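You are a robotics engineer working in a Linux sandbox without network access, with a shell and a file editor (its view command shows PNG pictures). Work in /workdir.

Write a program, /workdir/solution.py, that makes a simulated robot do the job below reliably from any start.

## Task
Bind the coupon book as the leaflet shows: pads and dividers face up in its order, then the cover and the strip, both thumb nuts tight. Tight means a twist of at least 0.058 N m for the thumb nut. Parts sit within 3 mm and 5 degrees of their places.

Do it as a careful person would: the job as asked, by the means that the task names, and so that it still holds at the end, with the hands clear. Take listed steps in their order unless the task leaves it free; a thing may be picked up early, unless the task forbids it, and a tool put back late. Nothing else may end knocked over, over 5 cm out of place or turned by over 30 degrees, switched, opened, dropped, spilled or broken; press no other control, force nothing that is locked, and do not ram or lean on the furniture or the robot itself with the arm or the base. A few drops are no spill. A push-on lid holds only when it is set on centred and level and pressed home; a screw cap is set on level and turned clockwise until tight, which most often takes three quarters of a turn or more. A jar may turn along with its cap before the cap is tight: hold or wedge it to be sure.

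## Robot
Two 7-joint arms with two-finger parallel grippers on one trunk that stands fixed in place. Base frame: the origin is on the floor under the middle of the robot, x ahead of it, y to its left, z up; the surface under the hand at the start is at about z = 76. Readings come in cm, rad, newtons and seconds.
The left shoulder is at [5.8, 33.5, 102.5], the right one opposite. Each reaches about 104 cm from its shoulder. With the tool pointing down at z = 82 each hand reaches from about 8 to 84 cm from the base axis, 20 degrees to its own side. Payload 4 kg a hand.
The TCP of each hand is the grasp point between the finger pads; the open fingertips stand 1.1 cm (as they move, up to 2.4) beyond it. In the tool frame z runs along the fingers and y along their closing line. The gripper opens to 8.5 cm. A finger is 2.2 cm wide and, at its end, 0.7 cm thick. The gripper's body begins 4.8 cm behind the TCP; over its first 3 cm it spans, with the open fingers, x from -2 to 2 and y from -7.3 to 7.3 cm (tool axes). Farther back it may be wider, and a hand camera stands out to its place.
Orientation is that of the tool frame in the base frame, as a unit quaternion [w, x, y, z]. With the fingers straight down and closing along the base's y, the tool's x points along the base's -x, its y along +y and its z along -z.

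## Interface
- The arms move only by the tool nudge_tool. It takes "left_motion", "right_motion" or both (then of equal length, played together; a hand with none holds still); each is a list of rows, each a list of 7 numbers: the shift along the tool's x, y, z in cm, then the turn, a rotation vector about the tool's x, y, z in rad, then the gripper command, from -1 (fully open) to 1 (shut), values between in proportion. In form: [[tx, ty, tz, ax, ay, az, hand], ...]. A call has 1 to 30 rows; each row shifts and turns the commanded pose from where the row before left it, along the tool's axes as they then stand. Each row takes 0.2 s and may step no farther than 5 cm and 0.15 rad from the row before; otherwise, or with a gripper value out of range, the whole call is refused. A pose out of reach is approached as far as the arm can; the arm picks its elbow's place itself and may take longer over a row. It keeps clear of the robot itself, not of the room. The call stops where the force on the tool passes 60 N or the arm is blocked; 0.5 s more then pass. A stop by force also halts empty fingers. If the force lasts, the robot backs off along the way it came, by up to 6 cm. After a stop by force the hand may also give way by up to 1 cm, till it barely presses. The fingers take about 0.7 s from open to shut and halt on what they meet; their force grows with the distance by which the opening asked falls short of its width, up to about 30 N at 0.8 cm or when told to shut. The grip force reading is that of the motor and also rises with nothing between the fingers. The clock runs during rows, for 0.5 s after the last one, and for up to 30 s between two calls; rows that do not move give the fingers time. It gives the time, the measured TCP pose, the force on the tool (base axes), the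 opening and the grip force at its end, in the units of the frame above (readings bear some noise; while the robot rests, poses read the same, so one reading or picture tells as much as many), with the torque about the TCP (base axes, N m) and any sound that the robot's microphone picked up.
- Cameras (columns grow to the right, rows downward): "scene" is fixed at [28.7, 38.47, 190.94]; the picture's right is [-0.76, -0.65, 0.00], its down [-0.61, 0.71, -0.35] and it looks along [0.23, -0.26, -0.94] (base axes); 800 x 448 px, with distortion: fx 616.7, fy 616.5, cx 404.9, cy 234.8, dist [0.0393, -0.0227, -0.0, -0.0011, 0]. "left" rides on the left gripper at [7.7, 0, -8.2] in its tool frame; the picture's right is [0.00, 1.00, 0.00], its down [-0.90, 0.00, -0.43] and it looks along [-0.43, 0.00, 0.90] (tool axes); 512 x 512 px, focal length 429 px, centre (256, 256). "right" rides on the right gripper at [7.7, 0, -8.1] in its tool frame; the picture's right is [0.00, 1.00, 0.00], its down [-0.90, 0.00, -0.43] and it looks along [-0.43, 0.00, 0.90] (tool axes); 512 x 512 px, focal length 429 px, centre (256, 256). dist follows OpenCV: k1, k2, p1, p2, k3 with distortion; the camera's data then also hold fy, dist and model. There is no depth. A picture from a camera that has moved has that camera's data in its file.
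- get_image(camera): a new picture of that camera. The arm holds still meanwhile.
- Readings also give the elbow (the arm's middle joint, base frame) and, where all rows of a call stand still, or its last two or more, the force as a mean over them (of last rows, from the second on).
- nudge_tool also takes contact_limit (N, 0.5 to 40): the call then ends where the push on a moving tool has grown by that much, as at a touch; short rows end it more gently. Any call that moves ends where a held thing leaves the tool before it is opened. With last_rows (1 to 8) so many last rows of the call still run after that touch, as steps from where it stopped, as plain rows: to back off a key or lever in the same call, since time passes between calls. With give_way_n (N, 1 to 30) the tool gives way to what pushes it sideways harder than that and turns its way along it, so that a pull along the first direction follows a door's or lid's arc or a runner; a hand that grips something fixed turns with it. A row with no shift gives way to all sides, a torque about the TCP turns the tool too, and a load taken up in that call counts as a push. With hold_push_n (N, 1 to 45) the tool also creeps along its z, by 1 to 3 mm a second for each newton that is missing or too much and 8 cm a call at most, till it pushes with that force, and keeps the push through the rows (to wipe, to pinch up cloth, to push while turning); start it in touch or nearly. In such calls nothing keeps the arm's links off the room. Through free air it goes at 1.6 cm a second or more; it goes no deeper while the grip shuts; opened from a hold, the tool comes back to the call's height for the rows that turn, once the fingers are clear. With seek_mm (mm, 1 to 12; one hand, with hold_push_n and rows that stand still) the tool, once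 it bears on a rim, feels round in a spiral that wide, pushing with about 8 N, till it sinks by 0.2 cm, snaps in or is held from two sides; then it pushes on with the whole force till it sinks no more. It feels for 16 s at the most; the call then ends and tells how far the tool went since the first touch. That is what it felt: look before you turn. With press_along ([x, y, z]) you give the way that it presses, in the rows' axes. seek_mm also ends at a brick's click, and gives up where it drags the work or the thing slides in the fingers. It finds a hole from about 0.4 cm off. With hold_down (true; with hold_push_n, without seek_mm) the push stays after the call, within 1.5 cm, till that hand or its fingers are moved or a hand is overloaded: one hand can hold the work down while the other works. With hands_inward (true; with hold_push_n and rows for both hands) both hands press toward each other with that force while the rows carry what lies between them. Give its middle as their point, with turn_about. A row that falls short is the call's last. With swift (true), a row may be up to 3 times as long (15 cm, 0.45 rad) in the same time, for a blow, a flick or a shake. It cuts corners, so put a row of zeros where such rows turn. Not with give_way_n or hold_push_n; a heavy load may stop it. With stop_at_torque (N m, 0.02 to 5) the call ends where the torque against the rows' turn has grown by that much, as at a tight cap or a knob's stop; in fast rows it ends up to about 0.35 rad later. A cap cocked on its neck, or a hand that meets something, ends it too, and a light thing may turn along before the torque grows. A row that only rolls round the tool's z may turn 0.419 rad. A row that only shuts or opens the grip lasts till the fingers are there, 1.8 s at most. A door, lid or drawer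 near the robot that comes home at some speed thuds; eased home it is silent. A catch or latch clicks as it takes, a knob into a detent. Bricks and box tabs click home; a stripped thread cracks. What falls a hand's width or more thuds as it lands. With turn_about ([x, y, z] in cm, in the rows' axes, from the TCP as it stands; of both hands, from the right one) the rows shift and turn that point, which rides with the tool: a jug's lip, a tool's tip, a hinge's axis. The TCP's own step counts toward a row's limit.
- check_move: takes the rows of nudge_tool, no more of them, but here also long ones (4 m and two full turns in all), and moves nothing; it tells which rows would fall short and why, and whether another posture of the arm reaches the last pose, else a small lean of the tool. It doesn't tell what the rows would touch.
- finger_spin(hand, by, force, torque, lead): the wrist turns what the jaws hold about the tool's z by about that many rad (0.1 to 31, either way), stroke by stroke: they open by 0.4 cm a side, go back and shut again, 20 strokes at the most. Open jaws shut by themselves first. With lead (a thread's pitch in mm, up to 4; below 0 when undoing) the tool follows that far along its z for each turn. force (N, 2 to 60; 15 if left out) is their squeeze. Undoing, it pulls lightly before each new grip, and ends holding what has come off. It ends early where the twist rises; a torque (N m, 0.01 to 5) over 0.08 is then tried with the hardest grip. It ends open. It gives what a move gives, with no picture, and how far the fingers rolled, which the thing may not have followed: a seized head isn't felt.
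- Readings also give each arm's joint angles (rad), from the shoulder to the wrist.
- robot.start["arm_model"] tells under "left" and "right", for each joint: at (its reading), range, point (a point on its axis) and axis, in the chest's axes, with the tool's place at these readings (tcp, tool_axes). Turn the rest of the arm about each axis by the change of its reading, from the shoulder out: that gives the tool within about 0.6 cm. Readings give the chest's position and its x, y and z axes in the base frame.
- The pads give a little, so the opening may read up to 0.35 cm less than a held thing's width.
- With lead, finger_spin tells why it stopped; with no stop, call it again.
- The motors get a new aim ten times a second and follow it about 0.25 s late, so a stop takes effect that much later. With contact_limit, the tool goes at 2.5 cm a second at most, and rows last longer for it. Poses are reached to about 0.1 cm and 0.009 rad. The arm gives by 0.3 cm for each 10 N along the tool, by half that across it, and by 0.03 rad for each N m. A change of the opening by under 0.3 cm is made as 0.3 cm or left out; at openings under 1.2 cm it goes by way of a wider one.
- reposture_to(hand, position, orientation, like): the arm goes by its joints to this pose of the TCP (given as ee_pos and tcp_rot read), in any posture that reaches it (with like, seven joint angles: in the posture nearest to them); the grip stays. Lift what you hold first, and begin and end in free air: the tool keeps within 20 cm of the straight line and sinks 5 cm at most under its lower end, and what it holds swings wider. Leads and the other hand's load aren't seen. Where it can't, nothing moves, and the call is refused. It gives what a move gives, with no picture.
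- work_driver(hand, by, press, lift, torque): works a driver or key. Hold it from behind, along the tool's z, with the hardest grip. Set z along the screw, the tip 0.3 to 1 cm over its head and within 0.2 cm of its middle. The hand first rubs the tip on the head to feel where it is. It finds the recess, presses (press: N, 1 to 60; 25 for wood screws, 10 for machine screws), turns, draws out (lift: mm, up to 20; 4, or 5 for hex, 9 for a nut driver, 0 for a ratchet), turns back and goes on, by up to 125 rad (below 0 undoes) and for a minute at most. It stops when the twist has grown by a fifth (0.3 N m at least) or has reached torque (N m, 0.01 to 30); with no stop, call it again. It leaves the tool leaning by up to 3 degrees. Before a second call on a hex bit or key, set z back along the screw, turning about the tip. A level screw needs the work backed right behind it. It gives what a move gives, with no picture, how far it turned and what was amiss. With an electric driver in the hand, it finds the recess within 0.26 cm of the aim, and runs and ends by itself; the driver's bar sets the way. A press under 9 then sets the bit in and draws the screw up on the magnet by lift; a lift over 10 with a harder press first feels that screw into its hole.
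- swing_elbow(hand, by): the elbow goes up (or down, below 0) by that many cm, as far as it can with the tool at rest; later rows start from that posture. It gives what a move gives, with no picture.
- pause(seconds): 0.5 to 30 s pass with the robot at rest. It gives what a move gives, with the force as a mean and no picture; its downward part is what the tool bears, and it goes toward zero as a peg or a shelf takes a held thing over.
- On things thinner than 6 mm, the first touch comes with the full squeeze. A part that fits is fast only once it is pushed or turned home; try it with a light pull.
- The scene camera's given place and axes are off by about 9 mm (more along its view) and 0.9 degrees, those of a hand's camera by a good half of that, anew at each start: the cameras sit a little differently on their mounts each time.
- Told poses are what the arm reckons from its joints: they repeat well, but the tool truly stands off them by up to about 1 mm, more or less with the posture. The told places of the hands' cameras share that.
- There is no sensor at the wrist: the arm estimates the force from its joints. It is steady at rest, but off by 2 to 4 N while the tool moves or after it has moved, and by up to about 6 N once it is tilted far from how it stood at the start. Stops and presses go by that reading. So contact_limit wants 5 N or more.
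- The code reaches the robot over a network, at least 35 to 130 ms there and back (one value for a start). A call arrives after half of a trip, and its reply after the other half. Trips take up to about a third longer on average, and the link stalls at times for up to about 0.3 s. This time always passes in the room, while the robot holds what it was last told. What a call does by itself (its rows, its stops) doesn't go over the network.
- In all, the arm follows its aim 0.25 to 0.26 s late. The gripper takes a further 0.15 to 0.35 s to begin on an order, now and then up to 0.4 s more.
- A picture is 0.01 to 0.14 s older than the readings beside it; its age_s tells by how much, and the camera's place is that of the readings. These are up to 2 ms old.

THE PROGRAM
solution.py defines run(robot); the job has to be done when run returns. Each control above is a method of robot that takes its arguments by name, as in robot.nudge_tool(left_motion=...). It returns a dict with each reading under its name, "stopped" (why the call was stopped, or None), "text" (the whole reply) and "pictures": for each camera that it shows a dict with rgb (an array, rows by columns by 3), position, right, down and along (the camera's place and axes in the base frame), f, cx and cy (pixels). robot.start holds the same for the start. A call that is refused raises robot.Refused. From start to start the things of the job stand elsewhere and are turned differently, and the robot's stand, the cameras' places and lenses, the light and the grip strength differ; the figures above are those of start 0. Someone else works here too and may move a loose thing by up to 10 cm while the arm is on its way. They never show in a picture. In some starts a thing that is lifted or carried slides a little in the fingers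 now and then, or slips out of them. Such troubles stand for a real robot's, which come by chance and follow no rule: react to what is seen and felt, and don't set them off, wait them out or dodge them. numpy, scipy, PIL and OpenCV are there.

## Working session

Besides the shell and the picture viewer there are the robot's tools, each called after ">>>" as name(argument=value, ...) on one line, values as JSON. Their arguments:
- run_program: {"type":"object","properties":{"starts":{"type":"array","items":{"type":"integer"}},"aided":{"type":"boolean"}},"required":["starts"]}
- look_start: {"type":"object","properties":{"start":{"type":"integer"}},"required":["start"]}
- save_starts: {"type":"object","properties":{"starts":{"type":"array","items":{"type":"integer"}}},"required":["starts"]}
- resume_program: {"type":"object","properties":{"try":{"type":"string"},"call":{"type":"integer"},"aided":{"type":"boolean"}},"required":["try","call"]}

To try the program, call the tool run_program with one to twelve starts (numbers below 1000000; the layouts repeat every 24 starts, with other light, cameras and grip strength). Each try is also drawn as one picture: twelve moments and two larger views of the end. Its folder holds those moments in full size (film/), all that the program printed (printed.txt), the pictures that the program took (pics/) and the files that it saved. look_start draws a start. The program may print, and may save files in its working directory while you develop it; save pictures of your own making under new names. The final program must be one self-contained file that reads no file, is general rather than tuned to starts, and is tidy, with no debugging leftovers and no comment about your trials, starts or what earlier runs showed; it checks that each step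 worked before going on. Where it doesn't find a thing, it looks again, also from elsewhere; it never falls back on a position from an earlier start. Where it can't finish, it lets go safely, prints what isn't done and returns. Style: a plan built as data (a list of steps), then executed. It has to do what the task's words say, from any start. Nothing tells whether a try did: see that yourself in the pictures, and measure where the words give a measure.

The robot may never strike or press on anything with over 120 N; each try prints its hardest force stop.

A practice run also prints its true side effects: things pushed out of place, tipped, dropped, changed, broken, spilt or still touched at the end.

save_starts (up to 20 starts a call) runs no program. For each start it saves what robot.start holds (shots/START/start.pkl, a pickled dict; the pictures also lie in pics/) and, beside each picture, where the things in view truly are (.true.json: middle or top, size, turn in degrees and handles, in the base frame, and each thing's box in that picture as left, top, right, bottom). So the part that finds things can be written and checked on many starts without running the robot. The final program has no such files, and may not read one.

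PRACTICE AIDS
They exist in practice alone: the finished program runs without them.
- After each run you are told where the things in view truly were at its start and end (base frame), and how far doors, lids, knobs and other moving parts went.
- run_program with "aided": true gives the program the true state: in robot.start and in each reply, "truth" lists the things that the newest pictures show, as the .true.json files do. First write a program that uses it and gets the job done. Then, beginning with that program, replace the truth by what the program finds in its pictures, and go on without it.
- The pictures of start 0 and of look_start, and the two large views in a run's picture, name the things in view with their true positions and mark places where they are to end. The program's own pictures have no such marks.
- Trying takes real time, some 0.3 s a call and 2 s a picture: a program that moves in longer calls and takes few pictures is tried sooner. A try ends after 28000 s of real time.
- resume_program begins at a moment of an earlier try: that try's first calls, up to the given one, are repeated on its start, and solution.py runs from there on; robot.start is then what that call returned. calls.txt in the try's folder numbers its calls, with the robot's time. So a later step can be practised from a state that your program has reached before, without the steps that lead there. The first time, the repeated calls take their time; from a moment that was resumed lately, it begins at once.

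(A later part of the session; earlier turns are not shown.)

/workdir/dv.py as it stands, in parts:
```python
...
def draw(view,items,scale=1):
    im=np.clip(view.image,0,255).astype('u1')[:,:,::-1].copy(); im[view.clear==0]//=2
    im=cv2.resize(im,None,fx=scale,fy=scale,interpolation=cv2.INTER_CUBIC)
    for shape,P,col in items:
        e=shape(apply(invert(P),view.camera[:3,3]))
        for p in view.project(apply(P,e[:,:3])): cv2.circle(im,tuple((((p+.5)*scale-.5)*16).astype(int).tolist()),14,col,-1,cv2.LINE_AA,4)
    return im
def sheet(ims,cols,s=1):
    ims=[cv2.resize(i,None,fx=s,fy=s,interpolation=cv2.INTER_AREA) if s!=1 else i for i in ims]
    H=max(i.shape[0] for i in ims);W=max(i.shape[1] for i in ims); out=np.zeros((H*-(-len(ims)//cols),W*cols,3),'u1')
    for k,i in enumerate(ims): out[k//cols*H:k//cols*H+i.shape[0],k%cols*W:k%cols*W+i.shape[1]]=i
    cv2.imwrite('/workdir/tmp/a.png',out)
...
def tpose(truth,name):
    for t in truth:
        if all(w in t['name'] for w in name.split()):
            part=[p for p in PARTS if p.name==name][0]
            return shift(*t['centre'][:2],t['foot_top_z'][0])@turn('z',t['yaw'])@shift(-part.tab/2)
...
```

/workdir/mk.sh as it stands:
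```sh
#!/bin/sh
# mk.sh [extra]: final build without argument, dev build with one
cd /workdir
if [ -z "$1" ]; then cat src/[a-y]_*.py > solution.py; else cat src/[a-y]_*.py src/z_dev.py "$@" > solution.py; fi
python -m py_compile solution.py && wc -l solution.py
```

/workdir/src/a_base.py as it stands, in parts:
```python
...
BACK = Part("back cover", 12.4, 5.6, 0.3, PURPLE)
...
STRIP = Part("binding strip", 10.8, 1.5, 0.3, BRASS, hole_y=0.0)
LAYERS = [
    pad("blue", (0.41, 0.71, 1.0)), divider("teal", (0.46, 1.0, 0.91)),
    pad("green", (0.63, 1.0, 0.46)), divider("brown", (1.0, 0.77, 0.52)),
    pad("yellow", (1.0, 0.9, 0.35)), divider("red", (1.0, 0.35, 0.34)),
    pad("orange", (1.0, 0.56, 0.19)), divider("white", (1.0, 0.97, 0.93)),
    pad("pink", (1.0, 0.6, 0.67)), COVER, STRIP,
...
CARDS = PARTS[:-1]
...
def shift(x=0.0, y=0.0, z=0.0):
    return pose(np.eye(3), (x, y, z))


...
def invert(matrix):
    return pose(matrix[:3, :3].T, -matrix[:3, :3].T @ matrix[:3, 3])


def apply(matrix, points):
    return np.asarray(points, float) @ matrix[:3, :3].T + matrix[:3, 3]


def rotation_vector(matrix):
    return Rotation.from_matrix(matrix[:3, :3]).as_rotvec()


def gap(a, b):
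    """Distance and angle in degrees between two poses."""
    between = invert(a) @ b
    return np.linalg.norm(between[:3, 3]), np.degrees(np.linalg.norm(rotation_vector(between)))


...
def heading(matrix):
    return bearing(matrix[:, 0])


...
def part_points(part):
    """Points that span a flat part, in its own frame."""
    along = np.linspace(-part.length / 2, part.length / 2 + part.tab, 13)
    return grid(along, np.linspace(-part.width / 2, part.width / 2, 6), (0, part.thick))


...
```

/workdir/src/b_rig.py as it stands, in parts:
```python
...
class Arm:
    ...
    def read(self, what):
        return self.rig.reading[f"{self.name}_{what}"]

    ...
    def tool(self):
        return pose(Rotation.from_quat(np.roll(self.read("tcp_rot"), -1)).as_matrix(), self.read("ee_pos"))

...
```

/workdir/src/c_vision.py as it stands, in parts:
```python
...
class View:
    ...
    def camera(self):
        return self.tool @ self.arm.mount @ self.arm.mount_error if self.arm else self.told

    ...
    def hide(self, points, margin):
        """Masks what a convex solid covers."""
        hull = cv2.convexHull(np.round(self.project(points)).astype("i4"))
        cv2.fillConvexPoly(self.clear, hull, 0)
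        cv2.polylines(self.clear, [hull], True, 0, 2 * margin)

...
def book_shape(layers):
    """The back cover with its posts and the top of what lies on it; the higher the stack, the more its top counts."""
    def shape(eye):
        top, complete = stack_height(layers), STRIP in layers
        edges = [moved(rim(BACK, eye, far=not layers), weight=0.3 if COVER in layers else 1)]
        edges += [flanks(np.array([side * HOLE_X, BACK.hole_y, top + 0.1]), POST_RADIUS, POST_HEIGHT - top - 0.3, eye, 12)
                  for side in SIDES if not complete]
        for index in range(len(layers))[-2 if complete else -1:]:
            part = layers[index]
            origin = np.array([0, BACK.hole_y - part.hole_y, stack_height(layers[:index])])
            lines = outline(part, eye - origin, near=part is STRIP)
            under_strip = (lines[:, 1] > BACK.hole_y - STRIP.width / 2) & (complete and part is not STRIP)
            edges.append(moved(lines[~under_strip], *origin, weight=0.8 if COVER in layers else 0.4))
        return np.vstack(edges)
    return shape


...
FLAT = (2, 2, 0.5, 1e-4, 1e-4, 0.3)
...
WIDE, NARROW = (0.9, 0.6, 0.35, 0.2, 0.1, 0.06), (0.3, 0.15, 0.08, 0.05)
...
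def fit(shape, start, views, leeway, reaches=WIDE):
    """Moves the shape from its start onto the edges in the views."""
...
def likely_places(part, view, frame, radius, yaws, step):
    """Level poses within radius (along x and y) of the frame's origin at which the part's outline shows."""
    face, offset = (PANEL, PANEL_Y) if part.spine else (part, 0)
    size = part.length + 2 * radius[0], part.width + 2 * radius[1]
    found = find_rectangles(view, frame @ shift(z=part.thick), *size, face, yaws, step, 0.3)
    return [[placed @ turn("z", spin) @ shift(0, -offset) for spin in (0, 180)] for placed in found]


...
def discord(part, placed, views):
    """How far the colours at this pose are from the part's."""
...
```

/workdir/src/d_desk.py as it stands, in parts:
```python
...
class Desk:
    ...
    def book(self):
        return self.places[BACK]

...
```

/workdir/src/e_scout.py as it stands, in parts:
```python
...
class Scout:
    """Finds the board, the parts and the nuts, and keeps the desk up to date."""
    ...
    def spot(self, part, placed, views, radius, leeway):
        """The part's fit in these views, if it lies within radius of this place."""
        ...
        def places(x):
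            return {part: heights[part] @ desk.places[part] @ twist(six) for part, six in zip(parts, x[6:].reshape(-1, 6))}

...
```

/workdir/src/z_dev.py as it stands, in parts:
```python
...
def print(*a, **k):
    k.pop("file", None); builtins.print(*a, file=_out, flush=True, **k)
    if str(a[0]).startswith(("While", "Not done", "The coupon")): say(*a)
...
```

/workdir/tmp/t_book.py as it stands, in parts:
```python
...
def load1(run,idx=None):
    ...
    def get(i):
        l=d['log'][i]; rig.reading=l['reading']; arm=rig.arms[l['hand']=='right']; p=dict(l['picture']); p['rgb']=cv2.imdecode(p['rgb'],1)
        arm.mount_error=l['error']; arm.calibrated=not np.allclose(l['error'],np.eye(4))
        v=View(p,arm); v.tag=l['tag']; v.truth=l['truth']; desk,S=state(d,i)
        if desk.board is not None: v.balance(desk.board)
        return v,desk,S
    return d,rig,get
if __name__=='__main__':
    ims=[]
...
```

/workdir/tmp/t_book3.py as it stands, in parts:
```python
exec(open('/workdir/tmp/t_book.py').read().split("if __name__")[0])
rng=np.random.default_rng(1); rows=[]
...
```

```bash
cd /workdir; for s in 1 3 5 7 8 10 11 13 18 20 22; do echo "S$s"; grep -B3 "book False" runs/027_start$s/dev.txt | grep -E "pic|book False" | tail -24 | awk '/pic/{p=$2" "$3} /book False/{print "  ",p,$0}' | cut -c1-150; done; echo; grep -A14 "== calibrating" runs/027_start17/dev.txt | cut -c1-200
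```

```text
S1
S3
   31 sight    book False support 0.29 sight 0.34 moved [0. 0.] 0.00  vs truth [-0.15 -0.08 -0.02] yaw 0.4 tilt 0.0/0
   35 glances    book False support 0.00 sight 0.00 moved [0. 0.] 0.00 
   84 tighten    book False support 0.43 sight 0.96 moved [0. 0.] 0.00  vs truth [-1.37 -0.12 -0.14] yaw 1.0 tilt 0.0/0
   87 bring_hands    book False support 0.22 sight 0.95 moved [0. 0.] 0.00  vs truth [-0.15 -0.04  0.03] yaw 0.4 tilt 0.0/0
   90 bring_hands    book False support 0.38 sight 0.96 moved [0. 0.] 0.00  vs truth [-0.16 -0.04  0.04] yaw 0.5 tilt 0.0/0
S5
   29 glances    book False support 0.00 sight 0.00 moved [0. 0.] 0.00 
   32 glances    book False support 0.00 sight 0.00 moved [0. 0.] 0.00 
   36 glances    book False support 0.00 sight 0.00 moved [0. 0.] 0.00 
S7
   69 tighten    book False support 0.42 sight 0.96 moved [0. 0.] 0.00  vs truth [-1.04  0.07 -0.05] yaw 0.4 tilt 0.0/0
S8
   43 glances    book False support 0.00 sight 0.00 moved [0. 0.] 0.00 
   45 sight    book False support 0.67 sight 0.32 moved [0. 0.] 0.00  vs truth [ 0.06 -0.03 -0.01] yaw 0.2 tilt 0.0/0
   49 glances    book False support 0.00 sight 0.00 moved [0. 0.] -0.00 
   51 sight    book False support 0.69 sight 0.32 moved [0. 0.] -0.00  vs truth [ 0.04 -0.03 -0.01] yaw 0.1 tilt 0.0/0
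   55 glances    book False support 0.00 sight 0.00 moved [0. 0.] -0.00 
   68 sight    book False support 0.96 sight 0.30 moved [0. 0.] -0.00  vs truth [ 0.05  0.   -0.  ] yaw -0.2 tilt 0.0/0
   111 glances    book False support 0.29 sight 0.30 moved [0. 0.] -0.00  vs truth [ 0.    0.04 -0.07] yaw 0.2 tilt 0.0/0
   117 glances    book False support 0.44 sight 0.30 moved [0. 0.] -0.00  vs truth [ 0.03  0.02 -0.08] yaw 0.2 tilt 0.0/0
   123 glances    book False support 0.34 sight 0.30 moved [0. 0.] -0.00  vs truth [ 0.02  0.03 -0.08] yaw 0.3 tilt 0.0/0
S10
S11
S13
S18
   24 sight    book False support 0.94 sight 0.33 moved [0. 0.] 0.00  vs truth [-0.04 -0.03  0.  ] yaw 0.3 tilt 0.0/0
   28 glances    book False support 1.00 sight 0.06 moved [0. 0.] -0.00 
   74 bring_hands    book False support 0.23 sight 0.96 moved [0. 0.] 0.00  vs truth [-0.31 -0.31 -0.06] yaw 1.3 tilt 0.0/0
S20
   65 bring_hands    book False support 0.47 sight 0.83 moved [0. 0.] 0.00  vs truth [ 0.1  -0.06 -0.12] yaw -0.0 tilt 0.0/0
   69 tighten    book False support 0.40 sight 0.96 moved [0. 0.] 0.00  vs truth [ 0.03 -0.12  0.1 ] yaw -0.4 tilt 0.0/0
   73 tighten    book False support 0.37 sight 0.96 moved [0. 0.] -0.00  vs truth [ 0.03 -0.1   0.13] yaw -0.4 tilt 0.0/0
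   77 tighten    book False support 0.42 sight 0.96 moved [0. 0.] -0.00  vs truth [-0.05 -0.04  0.1 ] yaw -1.3 tilt 0.0/0
S22
   25 sight    book False support 0.92 sight 0.33 moved [0. 0.] 0.00  vs truth [ 0.03 -0.08 -0.03] yaw 0.5 tilt 0.0/0
   29 glances    book False support 1.00 sight 0.08 moved [0. 0.] -0.00 
   31 sight    book False support 0.66 sight 0.34 moved [0. 0.] -0.00  vs truth [ 0.04 -0.07  0.05] yaw 0.2 tilt 0.0/0
   35 glances    book False support 1.00 sight 0.09 moved [0. 0.] -0.00 
   37 sight    book False support 0.71 sight 0.32 moved [0. 0.] -0.00  vs truth [ 0.04 -0.04  0.06] yaw 0.1 tilt 0.0/0
   41 glances    book False support 1.00 sight 0.08 moved [0. 0.] -0.00 
   46 sight    book False support 0.51 sight 0.32 moved [0. 0.] -0.00  vs truth [-0.02 -0.04  0.04] yaw 0.0 tilt 0.0/0
   52 sight    book False support 0.62 sight 0.34 moved [0. 0.] 0.00  vs truth [-0.03 -0.13  0.06] yaw -0.0 tilt 0.0/0
   58 sight    book False support 0.55 sight 0.32 moved [0. 0.] 0.00  vs truth [-0.07 -0.06  0.06] yaw 0.0 tilt 0.0/0

== calibrating the other camera t 52.1
   [pic 10 calibrate t91.3]
   [pic 11 calibrate t93.5]
   [pic 12 calibrate t97.5]
   [pic 13 calibrate t100.8]
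   [pic 14 calibrate t104.8]
While calibrating the other camera: the right camera sees too little to be calibrated.
   [pic 15 calibrate t110.1]
   [pic 16 calibrate t112.2]
   [pic 17 calibrate t115.3]
   [pic 18 calibrate t118.6]
   [pic 19 calibrate t122.6]
While calibrating the other camera: the right camera sees too little to be calibrated.
   [pic 20 calibrate t128.3]
   [pic 21 calibrate t130.4]
```

```bash
cd /workdir; cat dv.py; cat pv.py; cat mkres.py
```

```text
import pickle,json,glob,sys,time,types,numpy as np
np.set_printoptions(precision=2,suppress=True,linewidth=200)
exec(''.join(open(f).read() for f in sorted(glob.glob('/workdir/src/[a-y]_*.py'))))
class FakeRobot:
    def __init__(s,start): s.start=start
def start_views(st):
    rig=Rig(FakeRobot(st)); return rig,[View(st['pictures']['scene'])]+[View(st['pictures'][a.name],a) for a in rig.arms]
def draw(view,items,scale=1):
    im=np.clip(view.image,0,255).astype('u1')[:,:,::-1].copy(); im[view.clear==0]//=2
    im=cv2.resize(im,None,fx=scale,fy=scale,interpolation=cv2.INTER_CUBIC)
    for shape,P,col in items:
        e=shape(apply(invert(P),view.camera[:3,3]))
        for p in view.project(apply(P,e[:,:3])): cv2.circle(im,tuple((((p+.5)*scale-.5)*16).astype(int).tolist()),14,col,-1,cv2.LINE_AA,4)
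    return im
def sheet(ims,cols,s=1):
    ims=[cv2.resize(i,None,fx=s,fy=s,interpolation=cv2.INTER_AREA) if s!=1 else i for i in ims]
    H=max(i.shape[0] for i in ims);W=max(i.shape[1] for i in ims); out=np.zeros((H*-(-len(ims)//cols),W*cols,3),'u1')
    for k,i in enumerate(ims): out[k//cols*H:k//cols*H+i.shape[0],k%cols*W:k%cols*W+i.shape[1]]=i
    cv2.imwrite('/workdir/tmp/a.png',out)
def truths(s):
    d={}
    for f in glob.glob(f'/workdir/shots/{s}/pics/*.true.json'):
        t=json.load(open(f)); t=t if isinstance(t,list) else t.get('things',t)
        for x in t: d[x['name']]=x
    return d
def true_board(s):
    t=truths(s)['binding strip']; return shift(*t['centre'][:2],76.6)@turn('z',t['yaw'])@shift(18,-9.2)
def load(run):
    d=pickle.load(open(f'/workdir/runs/{run}/log.pkl','rb')); rig=Rig(FakeRobot(d['start'])); out=[]
    for l in d['log']:
        rig.reading=l['reading']; arm=rig.arms[l['hand']=='right']; p=dict(l['picture']); p['rgb']=cv2.imdecode(p['rgb'],1)
        arm.mount_error=l['error']; arm.calibrated=not np.allclose(l['error'],np.eye(4))
        v=View(p,arm); v.tag=l['tag']; v.truth=l['truth']; v.reading=l['reading']; out.append(v)
    return d,rig,out
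def tpose(truth,name):
    for t in truth:
        if all(w in t['name'] for w in name.split()):
            part=[p for p in PARTS if p.name==name][0]
            return shift(*t['centre'][:2],t['foot_top_z'][0])@turn('z',t['yaw'])@shift(-part.tab/2)
class FakePilot:
    def __init__(s,vs,desk): s.vs=list(vs); s.desk=desk
    def look_at(s,arm,*a,**k):
        v=s.vs.pop(0); assert v.arm is arm; v.balance(s.desk.board); return v
def replay(run):
    d,rig,vs=load(run); desk=Desk(); desk.board=d['first']
    for a in rig.arms: a.mount_error=np.eye(4); a.calibrated=False
    return d,rig,vs,desk,Scout(rig,desk,FakePilot(vs,desk))
def report(desk,T):
    o=[]
    for p in PARTS:
        P=tpose(T,p.name)
        if p not in desk.places: o.append(p.name[:5]+' MISSING'); continue
        if P is None: continue
        L=invert(P)@desk.places[p]; o.append(f"{p.name[:3]} {L[0,3]:.2f},{L[1,3]:.2f},{L[2,3]:.2f},{heading(L):.1f}")
    return ' | '.join(o)
import pickle,sys,cv2,numpy as np
# pv.py cols scale run:idx,idx ...
c=int(sys.argv[1]); s=float(sys.argv[2]); ims=[]
for a in sys.argv[3:]:
    r,ix=a.split(':'); log=pickle.load(open(f'/workdir/runs/{r}/log.pkl','rb'))['log']
    for i in map(int,ix.split(',')):
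        im=cv2.resize(cv2.imdecode(log[i]['picture']['rgb'],1)[:,:,::-1],None,fx=s,fy=s,interpolation=cv2.INTER_AREA if s<1 else cv2.INTER_CUBIC); cv2.putText(im,f"{r[4:]} {i} {log[i]['tag'].split(':')[-1]}",(3,14),0,.5,(0,255,0),1); ims.append(im)
while len(ims)%c: ims.append(ims[0]*0)
cv2.imwrite('/workdir/tmp/a.png',np.vstack([np.hstack(ims[i:i+c]) for i in range(0,len(ims),c)]))
# mkres.py run pic first_step last_step [extra.py]: builds a solution that goes on from the moment of a logged picture
import pickle,sys,base64,zlib,subprocess
run,pic,a,b=sys.argv[1],int(sys.argv[2]),int(sys.argv[3]),int(sys.argv[4])
d=pickle.load(open(f'/workdir/runs/{run}/log.pkl','rb')); l=d['log'][pic]; st=d['start']
start={k:v for k,v in st.items() if k not in('text','truth','pictures')}; start['pictures']={h:{k:(list(v) if hasattr(v,'__len__') else v) for k,v in st['pictures'][h].items() if k!='rgb'} for h in('left','right')}
blob=base64.b64encode(zlib.compress(pickle.dumps((start,l['state'],l['reading'])))).decode()
t=l['reading']['time_s']; calls=[c.split() for c in open(f'/workdir/runs/{run}/calls.txt')]
n=[c[0] for c in calls if c[-1]=='get_image' and float(c[1])>=t-.01][0]
open('/workdir/tmp/x_res.py','w').write(f'''
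import base64, zlib
START, STATE, READING = pickle.loads(zlib.decompress(base64.b64decode("{blob}"))); STATE = pickle.loads(STATE)
PLAN[:] = PLAN[{a}:{b}]
_init = Binder.__init__
def init(self, robot):
    class First: start = START
    _init(self, First); self.rig.robot = robot; self.rig.reading = robot.pause(seconds=0.5); d = self.desk; P = {{p.name: p for p in PARTS}}
    DEV["start"] = START; DEV["binder"] = self
    for arm, e in zip(self.rig.arms, STATE["errors"]): arm.mount_error, arm.calibrated, arm.opening = e, True, arm.read("width"); arm.resume_here()
    d.board, d.rails, d.nuts, d.nuts_on = STATE["board"], STATE["rails"], STATE["nuts"], STATE["nuts_on"]
    d.stacked = LAYERS[:max(STATE["stacked"], min({a} - 2, 11))]; d.astray = {{P[n] for n in STATE["astray"]}} - set(d.stacked)
    d.places = {{P[n]: v for n, v in STATE["places"].items() if P[n] not in d.stacked}}
Binder.__init__ = init
''')
subprocess.run(['/workdir/mk.sh','tmp/x_res.py']+sys.argv[5:]); print('resume',run,'call',n)
```

```bash
cd /workdir; cat > tmp/show.py <<'E'
exec(open('/workdir/tmp/t_book.py').read().split("if __name__")[0])
ims=[]
for a in sys.argv[1:]:
    s,ix=a.split(':'); d,rig,get=load1('027_start'+s)
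    for i in map(int,ix.split(',')):
        v,desk,S=get(i); T=tpose(v.truth,'back cover')
        if S['hold'] is not None and S['stacked']<11: v.hide(apply(v.tool@invert(S['hold']),part_points(LAYERS[S['stacked']])),4)
        ims.append(draw(v,[(desk.shape(BACK),T if T is not None else desk.book,(0,255,0))])); cv2.putText(ims[-1],f'{s}:{i}',(5,20),0,.7,(0,0,255),2)
sheet(ims,3)
E
python tmp/show.py 22:25 3:31,87 20:65,69 18:74
```

```text
(no output)
```

View /workdir/tmp/a.png

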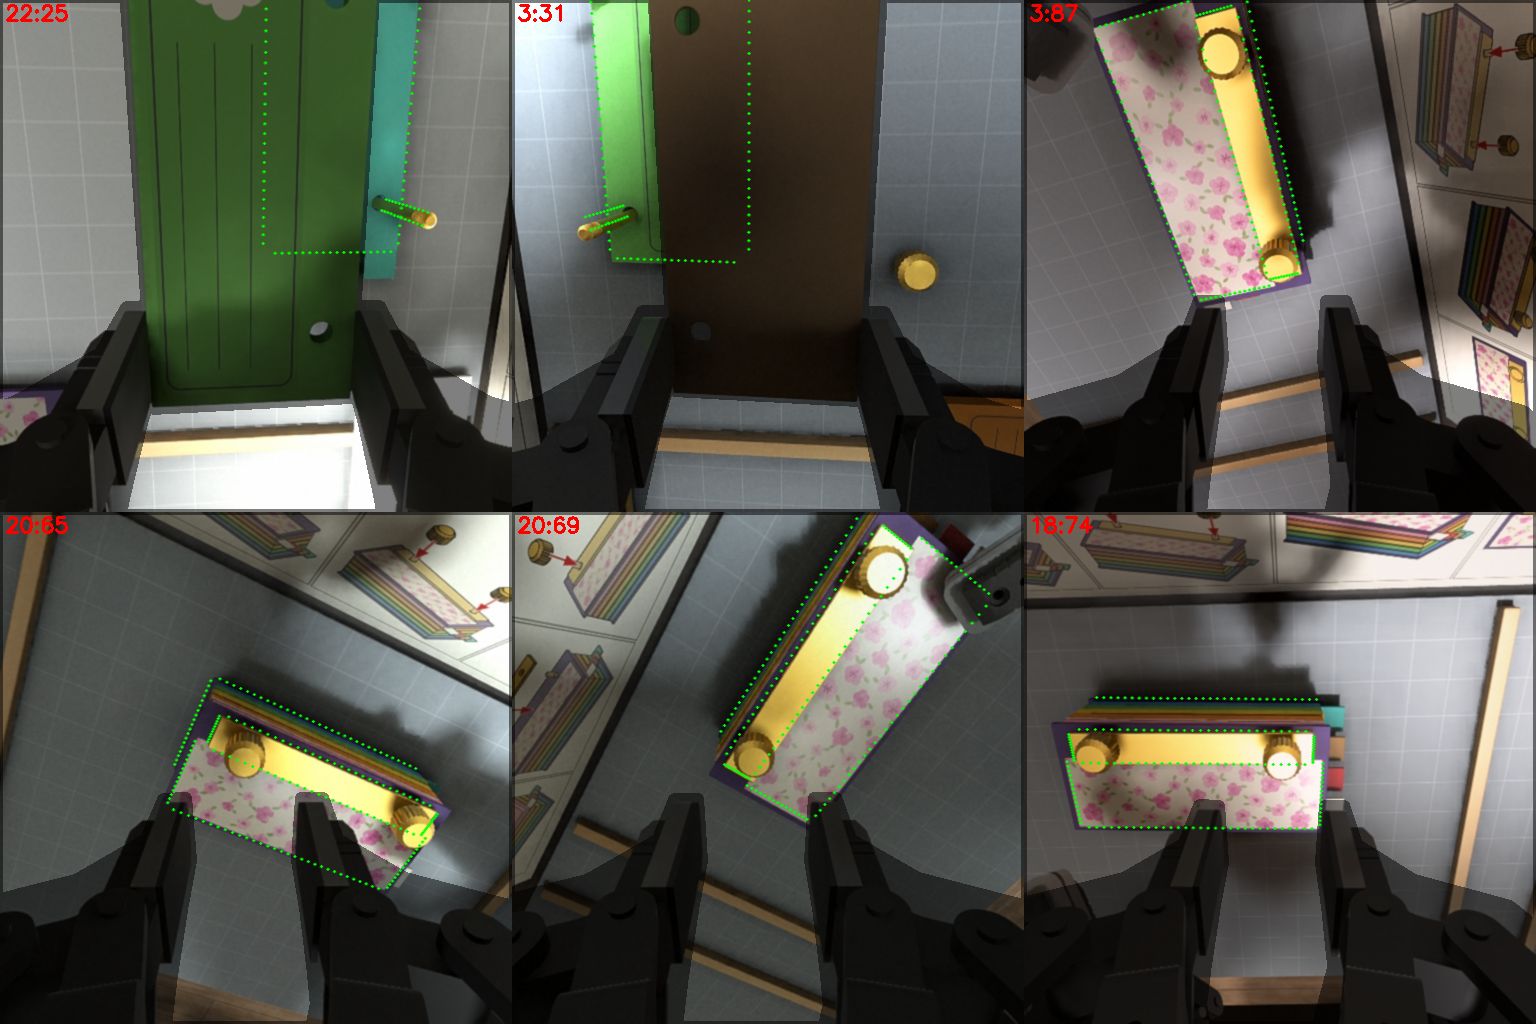

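```bash
cd /workdir; sed -n '1,/== calibrating/p' runs/027_start8/dev.txt | cut -c1-190 | grep -v "^   \[pic" | head -20; echo ...; awk '/== laying the white/,0' runs/027_start8/dev.txt | grep -v glances | cut -c1-190 | head -48
```

```text
== finding the parts t 0.0
   recognise blue pad True (array([40.03, 22.98, 77.41]), ' vs truth [0.02 0.03 0.01] yaw 0.1 tilt 0.0/0')
   recognise yellow pad True (array([40.04,  6.46, 77.41]), ' vs truth [0.04 0.04 0.01] yaw 0.1 tilt 0.0/0')
   recognise orange pad True (array([31.31, 59.  , 77.38]), ' vs truth [-0.    0.01 -0.02] yaw 0.0 tilt 0.0/0')
   recognise white divider True (array([31.43, 23.01, 77.39]), '')
   recognise binding strip True (array([48.74, 59.  , 77.4 ]), ' vs truth [-0.    0.04 -0.  ] yaw 0.1 tilt 0.0/0')
   real 279 s
== calibrating the other camera t 49.1
...
== laying the white divider on the posts t 772.5
   grasp left x0.0 s180 t0 r-5 o0.69
   [pic 98 pick t777.9]
   spot ('0.83 sight 1.00', array([0.12, 0.01, 0.03]), 'discord 0.24', '')
   grip 4.50 5.6 34.8 [0.5, 1.1, -0.1]
   [pic 99 sight t786.3]
   in hand support 0.82 sight 0.67
      change [0.01 0.14 0.02] [-0.59 -0.14 -0.13] 
   book True support 0.85 sight 0.46 moved [-0.02  0.1 ] -0.67  vs truth [-0.01  0.19 -0.05] yaw -0.9 tilt 0.0/0
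   call nudge_tool left 12 [44.82 40.98 83.52] F [1.3, 0.2, 1.2] w 5.6 35.2 q [-0.   0.5  0.3  1.9 -0.2  0.8 -1.2] t 791.3 stopped in row 9 (left hand): the force on the tool changed by as m
   [pic 100 sight t793.7]
   in hand support 0.81 sight 0.67
      change [ 0.  0. -0.] [-0.26 -0.02  0.  ] 
   book True support 0.74 sight 0.49 moved [-0.03 -0.03] -0.29  vs truth [-0.05  0.06 -0.05] yaw -1.2 tilt 0.0/0
   call nudge_tool left 11 [44.81 41.05 83.55] F [1.0, -1.3, -0.9] w 5.6 34.8 q [-0.   0.5  0.3  1.9 -0.2  0.8 -1.2] t 798.8 stopped in row 7 (left hand): the force on the tool changed by as
   [pic 101 sight t801.0]
   in hand support 0.82 sight 0.67
      change [ 0. -0. -0.] [ 0.02 -0.06  0.02] 
   book True support 0.79 sight 0.52 moved [0.04 0.02] 0.11  vs truth [-0.01  0.08 -0.06] yaw -1.1 tilt 0.0/0
   call nudge_tool left 11 [44.85 41.   83.48] F [-1.7, -1.6, -2.2] w 5.6 34.1 q [ 0.   0.5  0.3  1.9 -0.2  0.8 -1.2] t 806.4 stopped in row 8 (left hand): the force on the tool changed by a
   [pic 102 sight t808.8]
   in hand support 0.82 sight 0.68
      change [-0.   -0.    0.01] [ 0.51  0.07 -0.02] 
   book True support 0.76 sight 0.49 moved [-0.02  0.07] -0.48  vs truth [-0.03  0.16 -0.07] yaw -1.6 tilt 0.0/0
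   call nudge_tool left 11 [44.75 41.06 83.46] F [1.1, -1.0, -0.2] w 5.6 34.8 q [ 0.   0.6  0.3  1.9 -0.2  0.8 -1.2] t 814.4 stopped in row 8 (left hand): the force on the tool changed by as
   [pic 103 sight t816.8]
   in hand support 0.80 sight 0.67
      change [ 0.  0. -0.] [-0.35 -0.07  0.01] 
   book True support 0.82 sight 0.51 moved [-0.07 -0.13] -0.55  vs truth [-0.01  0.13 -0.07] yaw -1.1 tilt 0.0/0
   [pic 104 sight t822.3]
   in hand support 0.83 sight 0.69
      change [-0.   -0.02  0.03] [ 1.56  0.07 -0.03] 
   [pic 105 inspect t826.2]
   seated True [0.07 0.04 0.05] [-0.51  0.92 -0.22] support 0.90 sight 1.00 
   book True support 0.75 sight 1.00 moved [ 0.02 -0.02] 0.06  vs truth [ 0.01  0.11 -0.07] yaw -0.1 tilt 0.0/0
   real 364 s
== laying the pink pad on the posts t 826.2
   grasp left x0.0 s180 t0 r0 o0.00
   [pic 106 pick t830.1]
   spot ('0.95 sight 1.00', array([ 0.1 , -0.17,  0.25]), 'discord 0.31', '')
   grip 4.50 5.4 32.1 [1.0, -0.7, -1.4]
   call nudge_tool left 13 [39.99 38.71 88.39] F [2.2, -1.1, -1.1] w 4.36 0.2 q [ 0.1  0.3  0.3  2.1 -0.2  0.7 -1.2] t 839.4 stopped in row 12 (left hand): the held thing left the tool; the 
While laying the pink pad on the posts: the pink pad has left the fingers.
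   recognise pink pad True (array([24.11, 39.15, 77.38]), '')
   book True support 0.75 sight 1.00 moved [-0.01 -0.08] 0.28  vs truth [ 0.    0.04 -0.07] yaw 0.2 tilt 0.0/0
   grasp left x-0.1 s0 t-35 r0 o0.50
   [pic 109 pick t858.8]
   spot None
```

```bash
cd /workdir; python pv.py 5 0.6 027_start17:5,6,7,8,9,10,11,12,13,14; sed -n '1,/== calibrating/p' runs/027_start17/dev.txt | cut -c1-190 | head -20
```

```text
== finding the parts t 0.0
   [pic 0 sweep t24.0]
   [pic 1 sweep t26.6]
   [pic 2 sweep t28.7]
   [pic 3 sweep t30.6]
   [pic 4 sweep t32.8]
   [pic 5 calibrate t39.0]
   [pic 6 calibrate t41.2]
   [pic 7 calibrate t44.4]
   [pic 8 calibrate t48.2]
   [pic 9 calibrate t52.1]
   recognise binding strip True (array([48.75, 54.  , 77.4 ]), ' vs truth [0.   0.05 0.  ] yaw -0.0 tilt 0.0/0')
   real 254 s
== calibrating the other camera t 52.1
```

View /workdir/tmp/a.png

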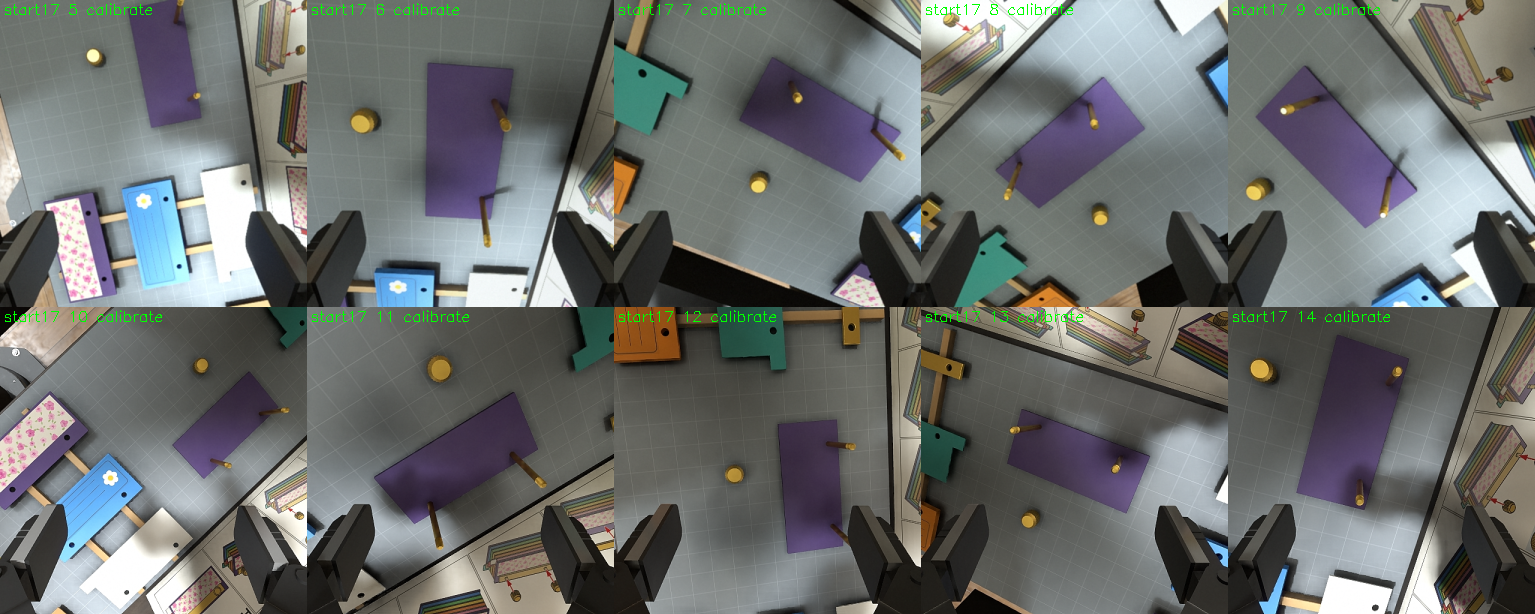

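```bash
cd /workdir; cat > tmp/t1.py <<'E'
exec(open('/workdir/tmp/t_book.py').read().split("if __name__")[0])
d,rig,get=load1('027_start17'); ims=[]
for i in range(10,15):
    v,desk,S=get(i); sc=Scout(rig,desk,None); f=sc.spot(BACK,desk.book,[v],2.5,FLAT)
    rough=likely_places(BACK,v,desk.book,(2.5,2.5),(-3,0,3),.15); g=fit(desk.shape(BACK),rough[0][0] if rough else desk.book,[v],FLAT,NARROW)
    print(i,f and f.support,len(rough),g.support,(invert(desk.book)@g.pose)[:3,3],heading(invert(desk.book)@g.pose))
    if i<13: ims.append(draw(v,[(desk.shape(BACK),desk.book,(0,255,0)),(desk.shape(BACK),g.pose,(0,0,255))]))
print(desk.book[:3,3],heading(desk.book))
d,rig,get=load1('027_start8')
for i in (0,1,2):
    v,desk,S=get(i); ims.append(draw(v,[]))
v,desk,S=get(5); print({p.name:np.round(P[:3,3],1).tolist() for p,P in desk.places.items()}); print([get(i)[0].grey for i in range(5)])
sheet(ims,3,.8)
E
python tmp/t1.py
```

```text
10 0.9866666666666667 2 0.9866666666666667 [ 0.02  0.22 -1.75] -0.48256708463033493
11 0.6234857068769634 4 0.6234857068769634 [ 0.33  0.15 -0.74] -0.13898770172424652
12 0.6435260747044862 3 0.5226630284357191 [-0.37 -0.28 -0.76] -2.2325384553592063
13 None 3 0.5636924830315685 [ 0.02 -0.26 -0.96] 0.4317674669033066
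14 None 2 0.567674586398376 [ 0.45  0.08 -0.81] 0.7718624882293943
[44.54 35.97 76.57] -90.0398959933432
{'back cover': [43.7, 41.2, 78.5], 'teal divider': [39.5, 59.0, 78.6], 'green pad': [48.7, 75.7, 77.9], 'brown divider': [48.7, 6.7, 77.6], 'red divider': [30.9, 75.6, 78.6], 'white divider': [31.2, 0.5, 76.0], 'pink pad': [48.6, 23.0, 77.6], 'front cover': [31.1, 23.6, 78.6]}
[array([0.99, 1.01, 1.  ], dtype=float32), array([0.98, 1.01, 1.01], dtype=float32), array([0.97, 1.01, 1.01], dtype=float32), array([0.96, 1.01, 1.03], dtype=float32), array([0.95, 1.01, 1.04], dtype=float32)]
```

View /workdir/tmp/a.png

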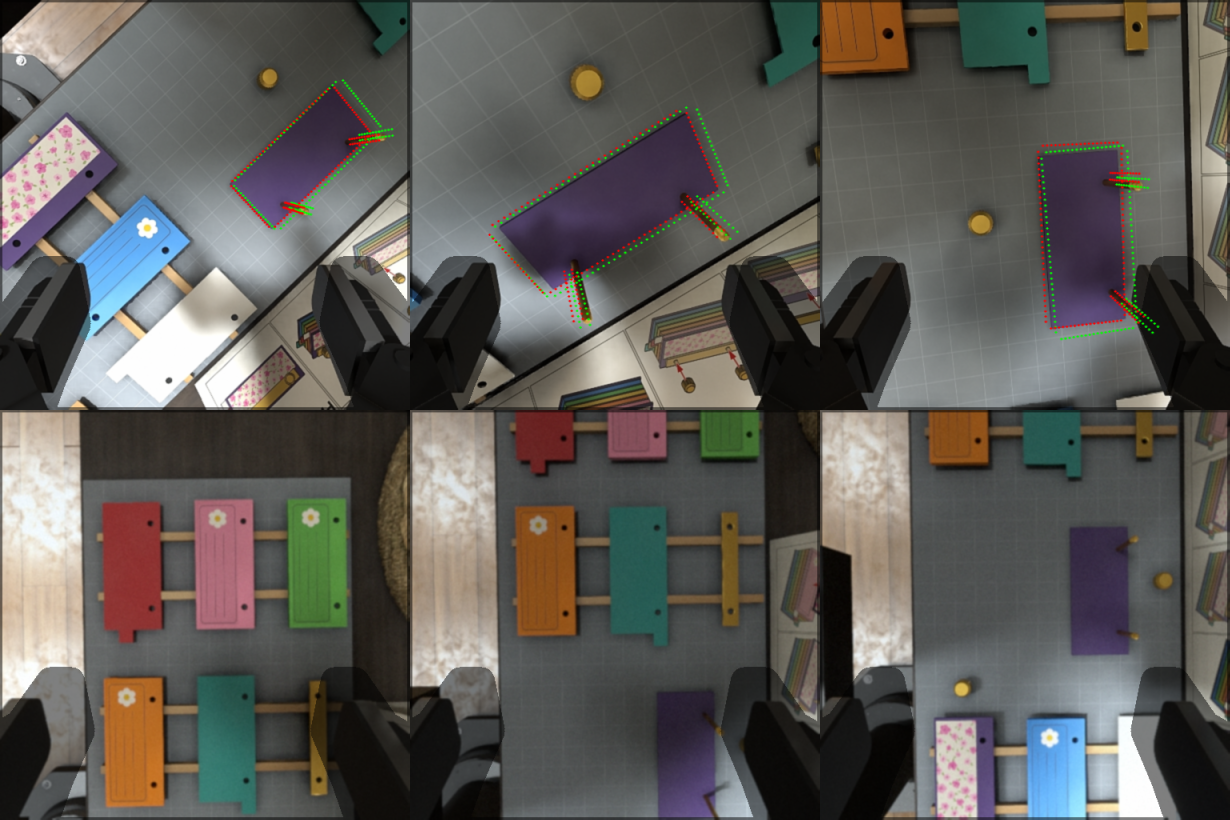

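```bash
cd /workdir; cat > tmp/t2.py <<'E'
exec(open('/workdir/tmp/t_book.py').read().split("if __name__")[0])
import os
d,rig,get=load1('027_start17')
for i in range(10,15):
    v,desk,S=get(i); best=max((fit(desk.shape(BACK),shift(z=z)@desk.book,[v],(2,2,2,1e-4,1e-4,.3),WIDE) for z in(-2,-1,0,1,2)),key=lambda f:f.support)
    print(i,'%.2f'%best.support,(invert(desk.book)@best.pose)[:3,3],'cam z',v.camera[2,3]-76.6)
rows=[]
for run in sorted(os.listdir('runs')):
    if run[:3] not in('025','027'): continue
    d,rig,get=load1(run); S=pickle.loads(d['log'][-1]['state']); print(run,[np.r_[e[:3,3],np.degrees(rotation_vector(e))] for e in S['errors']])
    for i,l in enumerate(d['log']):
        if l['tag'].split(':')[1]!='pick': continue
        v,desk,S=get(i); p=LAYERS[S['stacked']]; T=tpose(v.truth,p.name)
        if T is None or p is STRIP or gap(T,desk.places[p])[0]>1: continue
        ds={q.name:discord(q,T,[v]) for q in CARDS}; own=ds.pop(p.name); o=min(ds,key=ds.get); rows.append((round(ds[o]-own,2),round(own,2),p.name,o,run,i))
print(len(rows),np.percentile([r[1] for r in rows],[50,90,99,100])); [print(r) for r in sorted(rows)[:10]]
E
python tmp/t2.py
```

```text
10 0.99 [ 0.01  0.22 -1.75] cam z 27.684536671346933
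11 0.99 [ 0.06  0.81 -1.65] cam z 16.610054096834688
12 0.97 [ 0.18  0.04 -1.82] cam z 21.610468637141807
13 1.00 [-0.43 -0.53 -1.85] cam z 20.805389810552555
14 0.98 [ 0.18  0.1  -1.79] cam z 18.668383415749418
025_start0 [array([ 0.21, -0.44, -0.8 , -0.24,  0.25,  0.46]), array([ 0.45, -0.05, -0.56, -0.22, -0.18,  0.08])]
025_start14 [array([ 0.22, -0.16, -0.19,  0.41,  0.14,  0.36]), array([ 0.63,  0.54, -0.05,  0.3 , -0.33,  0.48])]
025_start2 [array([-0.27, -0.12, -0.77, -0.1 , -0.13, -0.1 ]), array([-0.45,  0.02, -0.25,  0.22, -0.8 , -0.42])]
025_start4 [array([-0.01, -0.03, -0.51,  0.25,  0.14, -0.21]), array([-0.46, -0.03,  0.91, -0.09,  0.32,  0.2 ])]
025_start6 [array([-0.27,  0.18, -0.36, -0.16,  0.03, -0.02]), array([ 0.23,  0.29,  0.05, -0.19,  0.17,  0.1 ])]
025_start9 [array([-0.19, -0.13, -0.57,  0.  ,  0.01, -0.21]), array([-0.08,  0.18,  0.2 ,  0.21, -0.55, -0.1 ])]
027_start1 [array([ 0.15, -0.2 ,  1.07,  0.04,  0.18,  0.39]), array([-0.03,  0.07, -0.84,  0.7 , -0.31,  0.44])]
027_start10 [array([ 0.33,  0.28, -1.33,  0.1 ,  0.23, -0.17]), array([-0.46,  0.22,  0.04, -0.33,  0.41,  0.42])]
027_start11 [array([ 0.39,  0.24, -0.47, -0.42, -0.12,  0.29]), array([-0.05, -0.45,  1.01,  0.23,  0.45, -0.49])]
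027_start13 [array([-0.01,  0.12, -0.19,  0.28,  0.4 , -0.15]), array([ 0.26, -0.12,  0.06, -0.5 ,  0.14, -1.03])]
027_start17 [array([ 0.11, -0.24,  0.18,  0.16,  0.34, -0.4 ]), array([0., 0., 0., 0., 0., 0.])]
027_start18 [array([ 0.14,  0.38, -0.84,  0.1 , -0.08, -0.41]), array([-0.3 , -0.25,  0.35, -0.25, -0.47, -0.32])]
027_start20 [array([ 0.07,  0.8 ,  0.32, -0.16,  0.82,  0.04]), array([-0.57, -0.3 , -0.89, -0.69,  0.29,  0.03])]
027_start22 [array([ 0.19,  0.37,  0.59, -0.36, -0.17,  0.11]), array([-0.11, -0.97, -0.13, -0.02,  0.54, -0.51])]
027_start3 [array([ 0.17,  0.07,  0.13, -0.26,  0.26, -0.31]), array([ 0.23,  0.11, -0.3 , -0.03, -0.07,  0.03])]
027_start5 [array([-0.21, -0.17, -0.16, -0.32, -0.2 ,  0.13]), array([-0.68,  0.03,  0.78, -0.53, -0.1 , -0.31])]
027_start7 [array([ 0.04, -0.02,  0.  , -0.07, -0.1 ,  0.05]), array([-0.51, -0.48,  0.3 , -0.08,  0.32,  0.41])]
027_start8 [array([ 0.13, -0.09,  1.63, -0.11,  0.69, -0.68]), array([-0.09, -0.21, -0.26, -0.04, -0.27,  0.4 ])]
185 [0.04 0.11 0.28 0.38]
(np.float64(-0.04), np.float64(0.38), 'yellow pad', 'brown divider', '027_start8', 73)
(np.float64(-0.03), np.float64(0.36), 'yellow pad', 'brown divider', '027_start8', 83)
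(np.float64(-0.01), np.float64(0.26), 'yellow pad', 'orange pad', '027_start8', 67)
(np.float64(0.01), np.float64(0.24), 'brown divider', 'white divider', '027_start13', 27)
(np.float64(0.04), np.float64(0.15), 'brown divider', 'yellow pad', '025_start9', 27)
(np.float64(0.06), np.float64(0.16), 'front cover', 'white divider', '027_start13', 51)
(np.float64(0.06), np.float64(0.2), 'yellow pad', 'white divider', '025_start6', 31)
(np.float64(0.09), np.float64(0.13), 'yellow pad', 'orange pad', '027_start18', 37)
(np.float64(0.1), np.float64(0.12), 'brown divider', 'yellow pad', '025_start14', 38)
(np.float64(0.1), np.float64(0.12), 'brown divider', 'yellow pad', '025_start6', 27)
```

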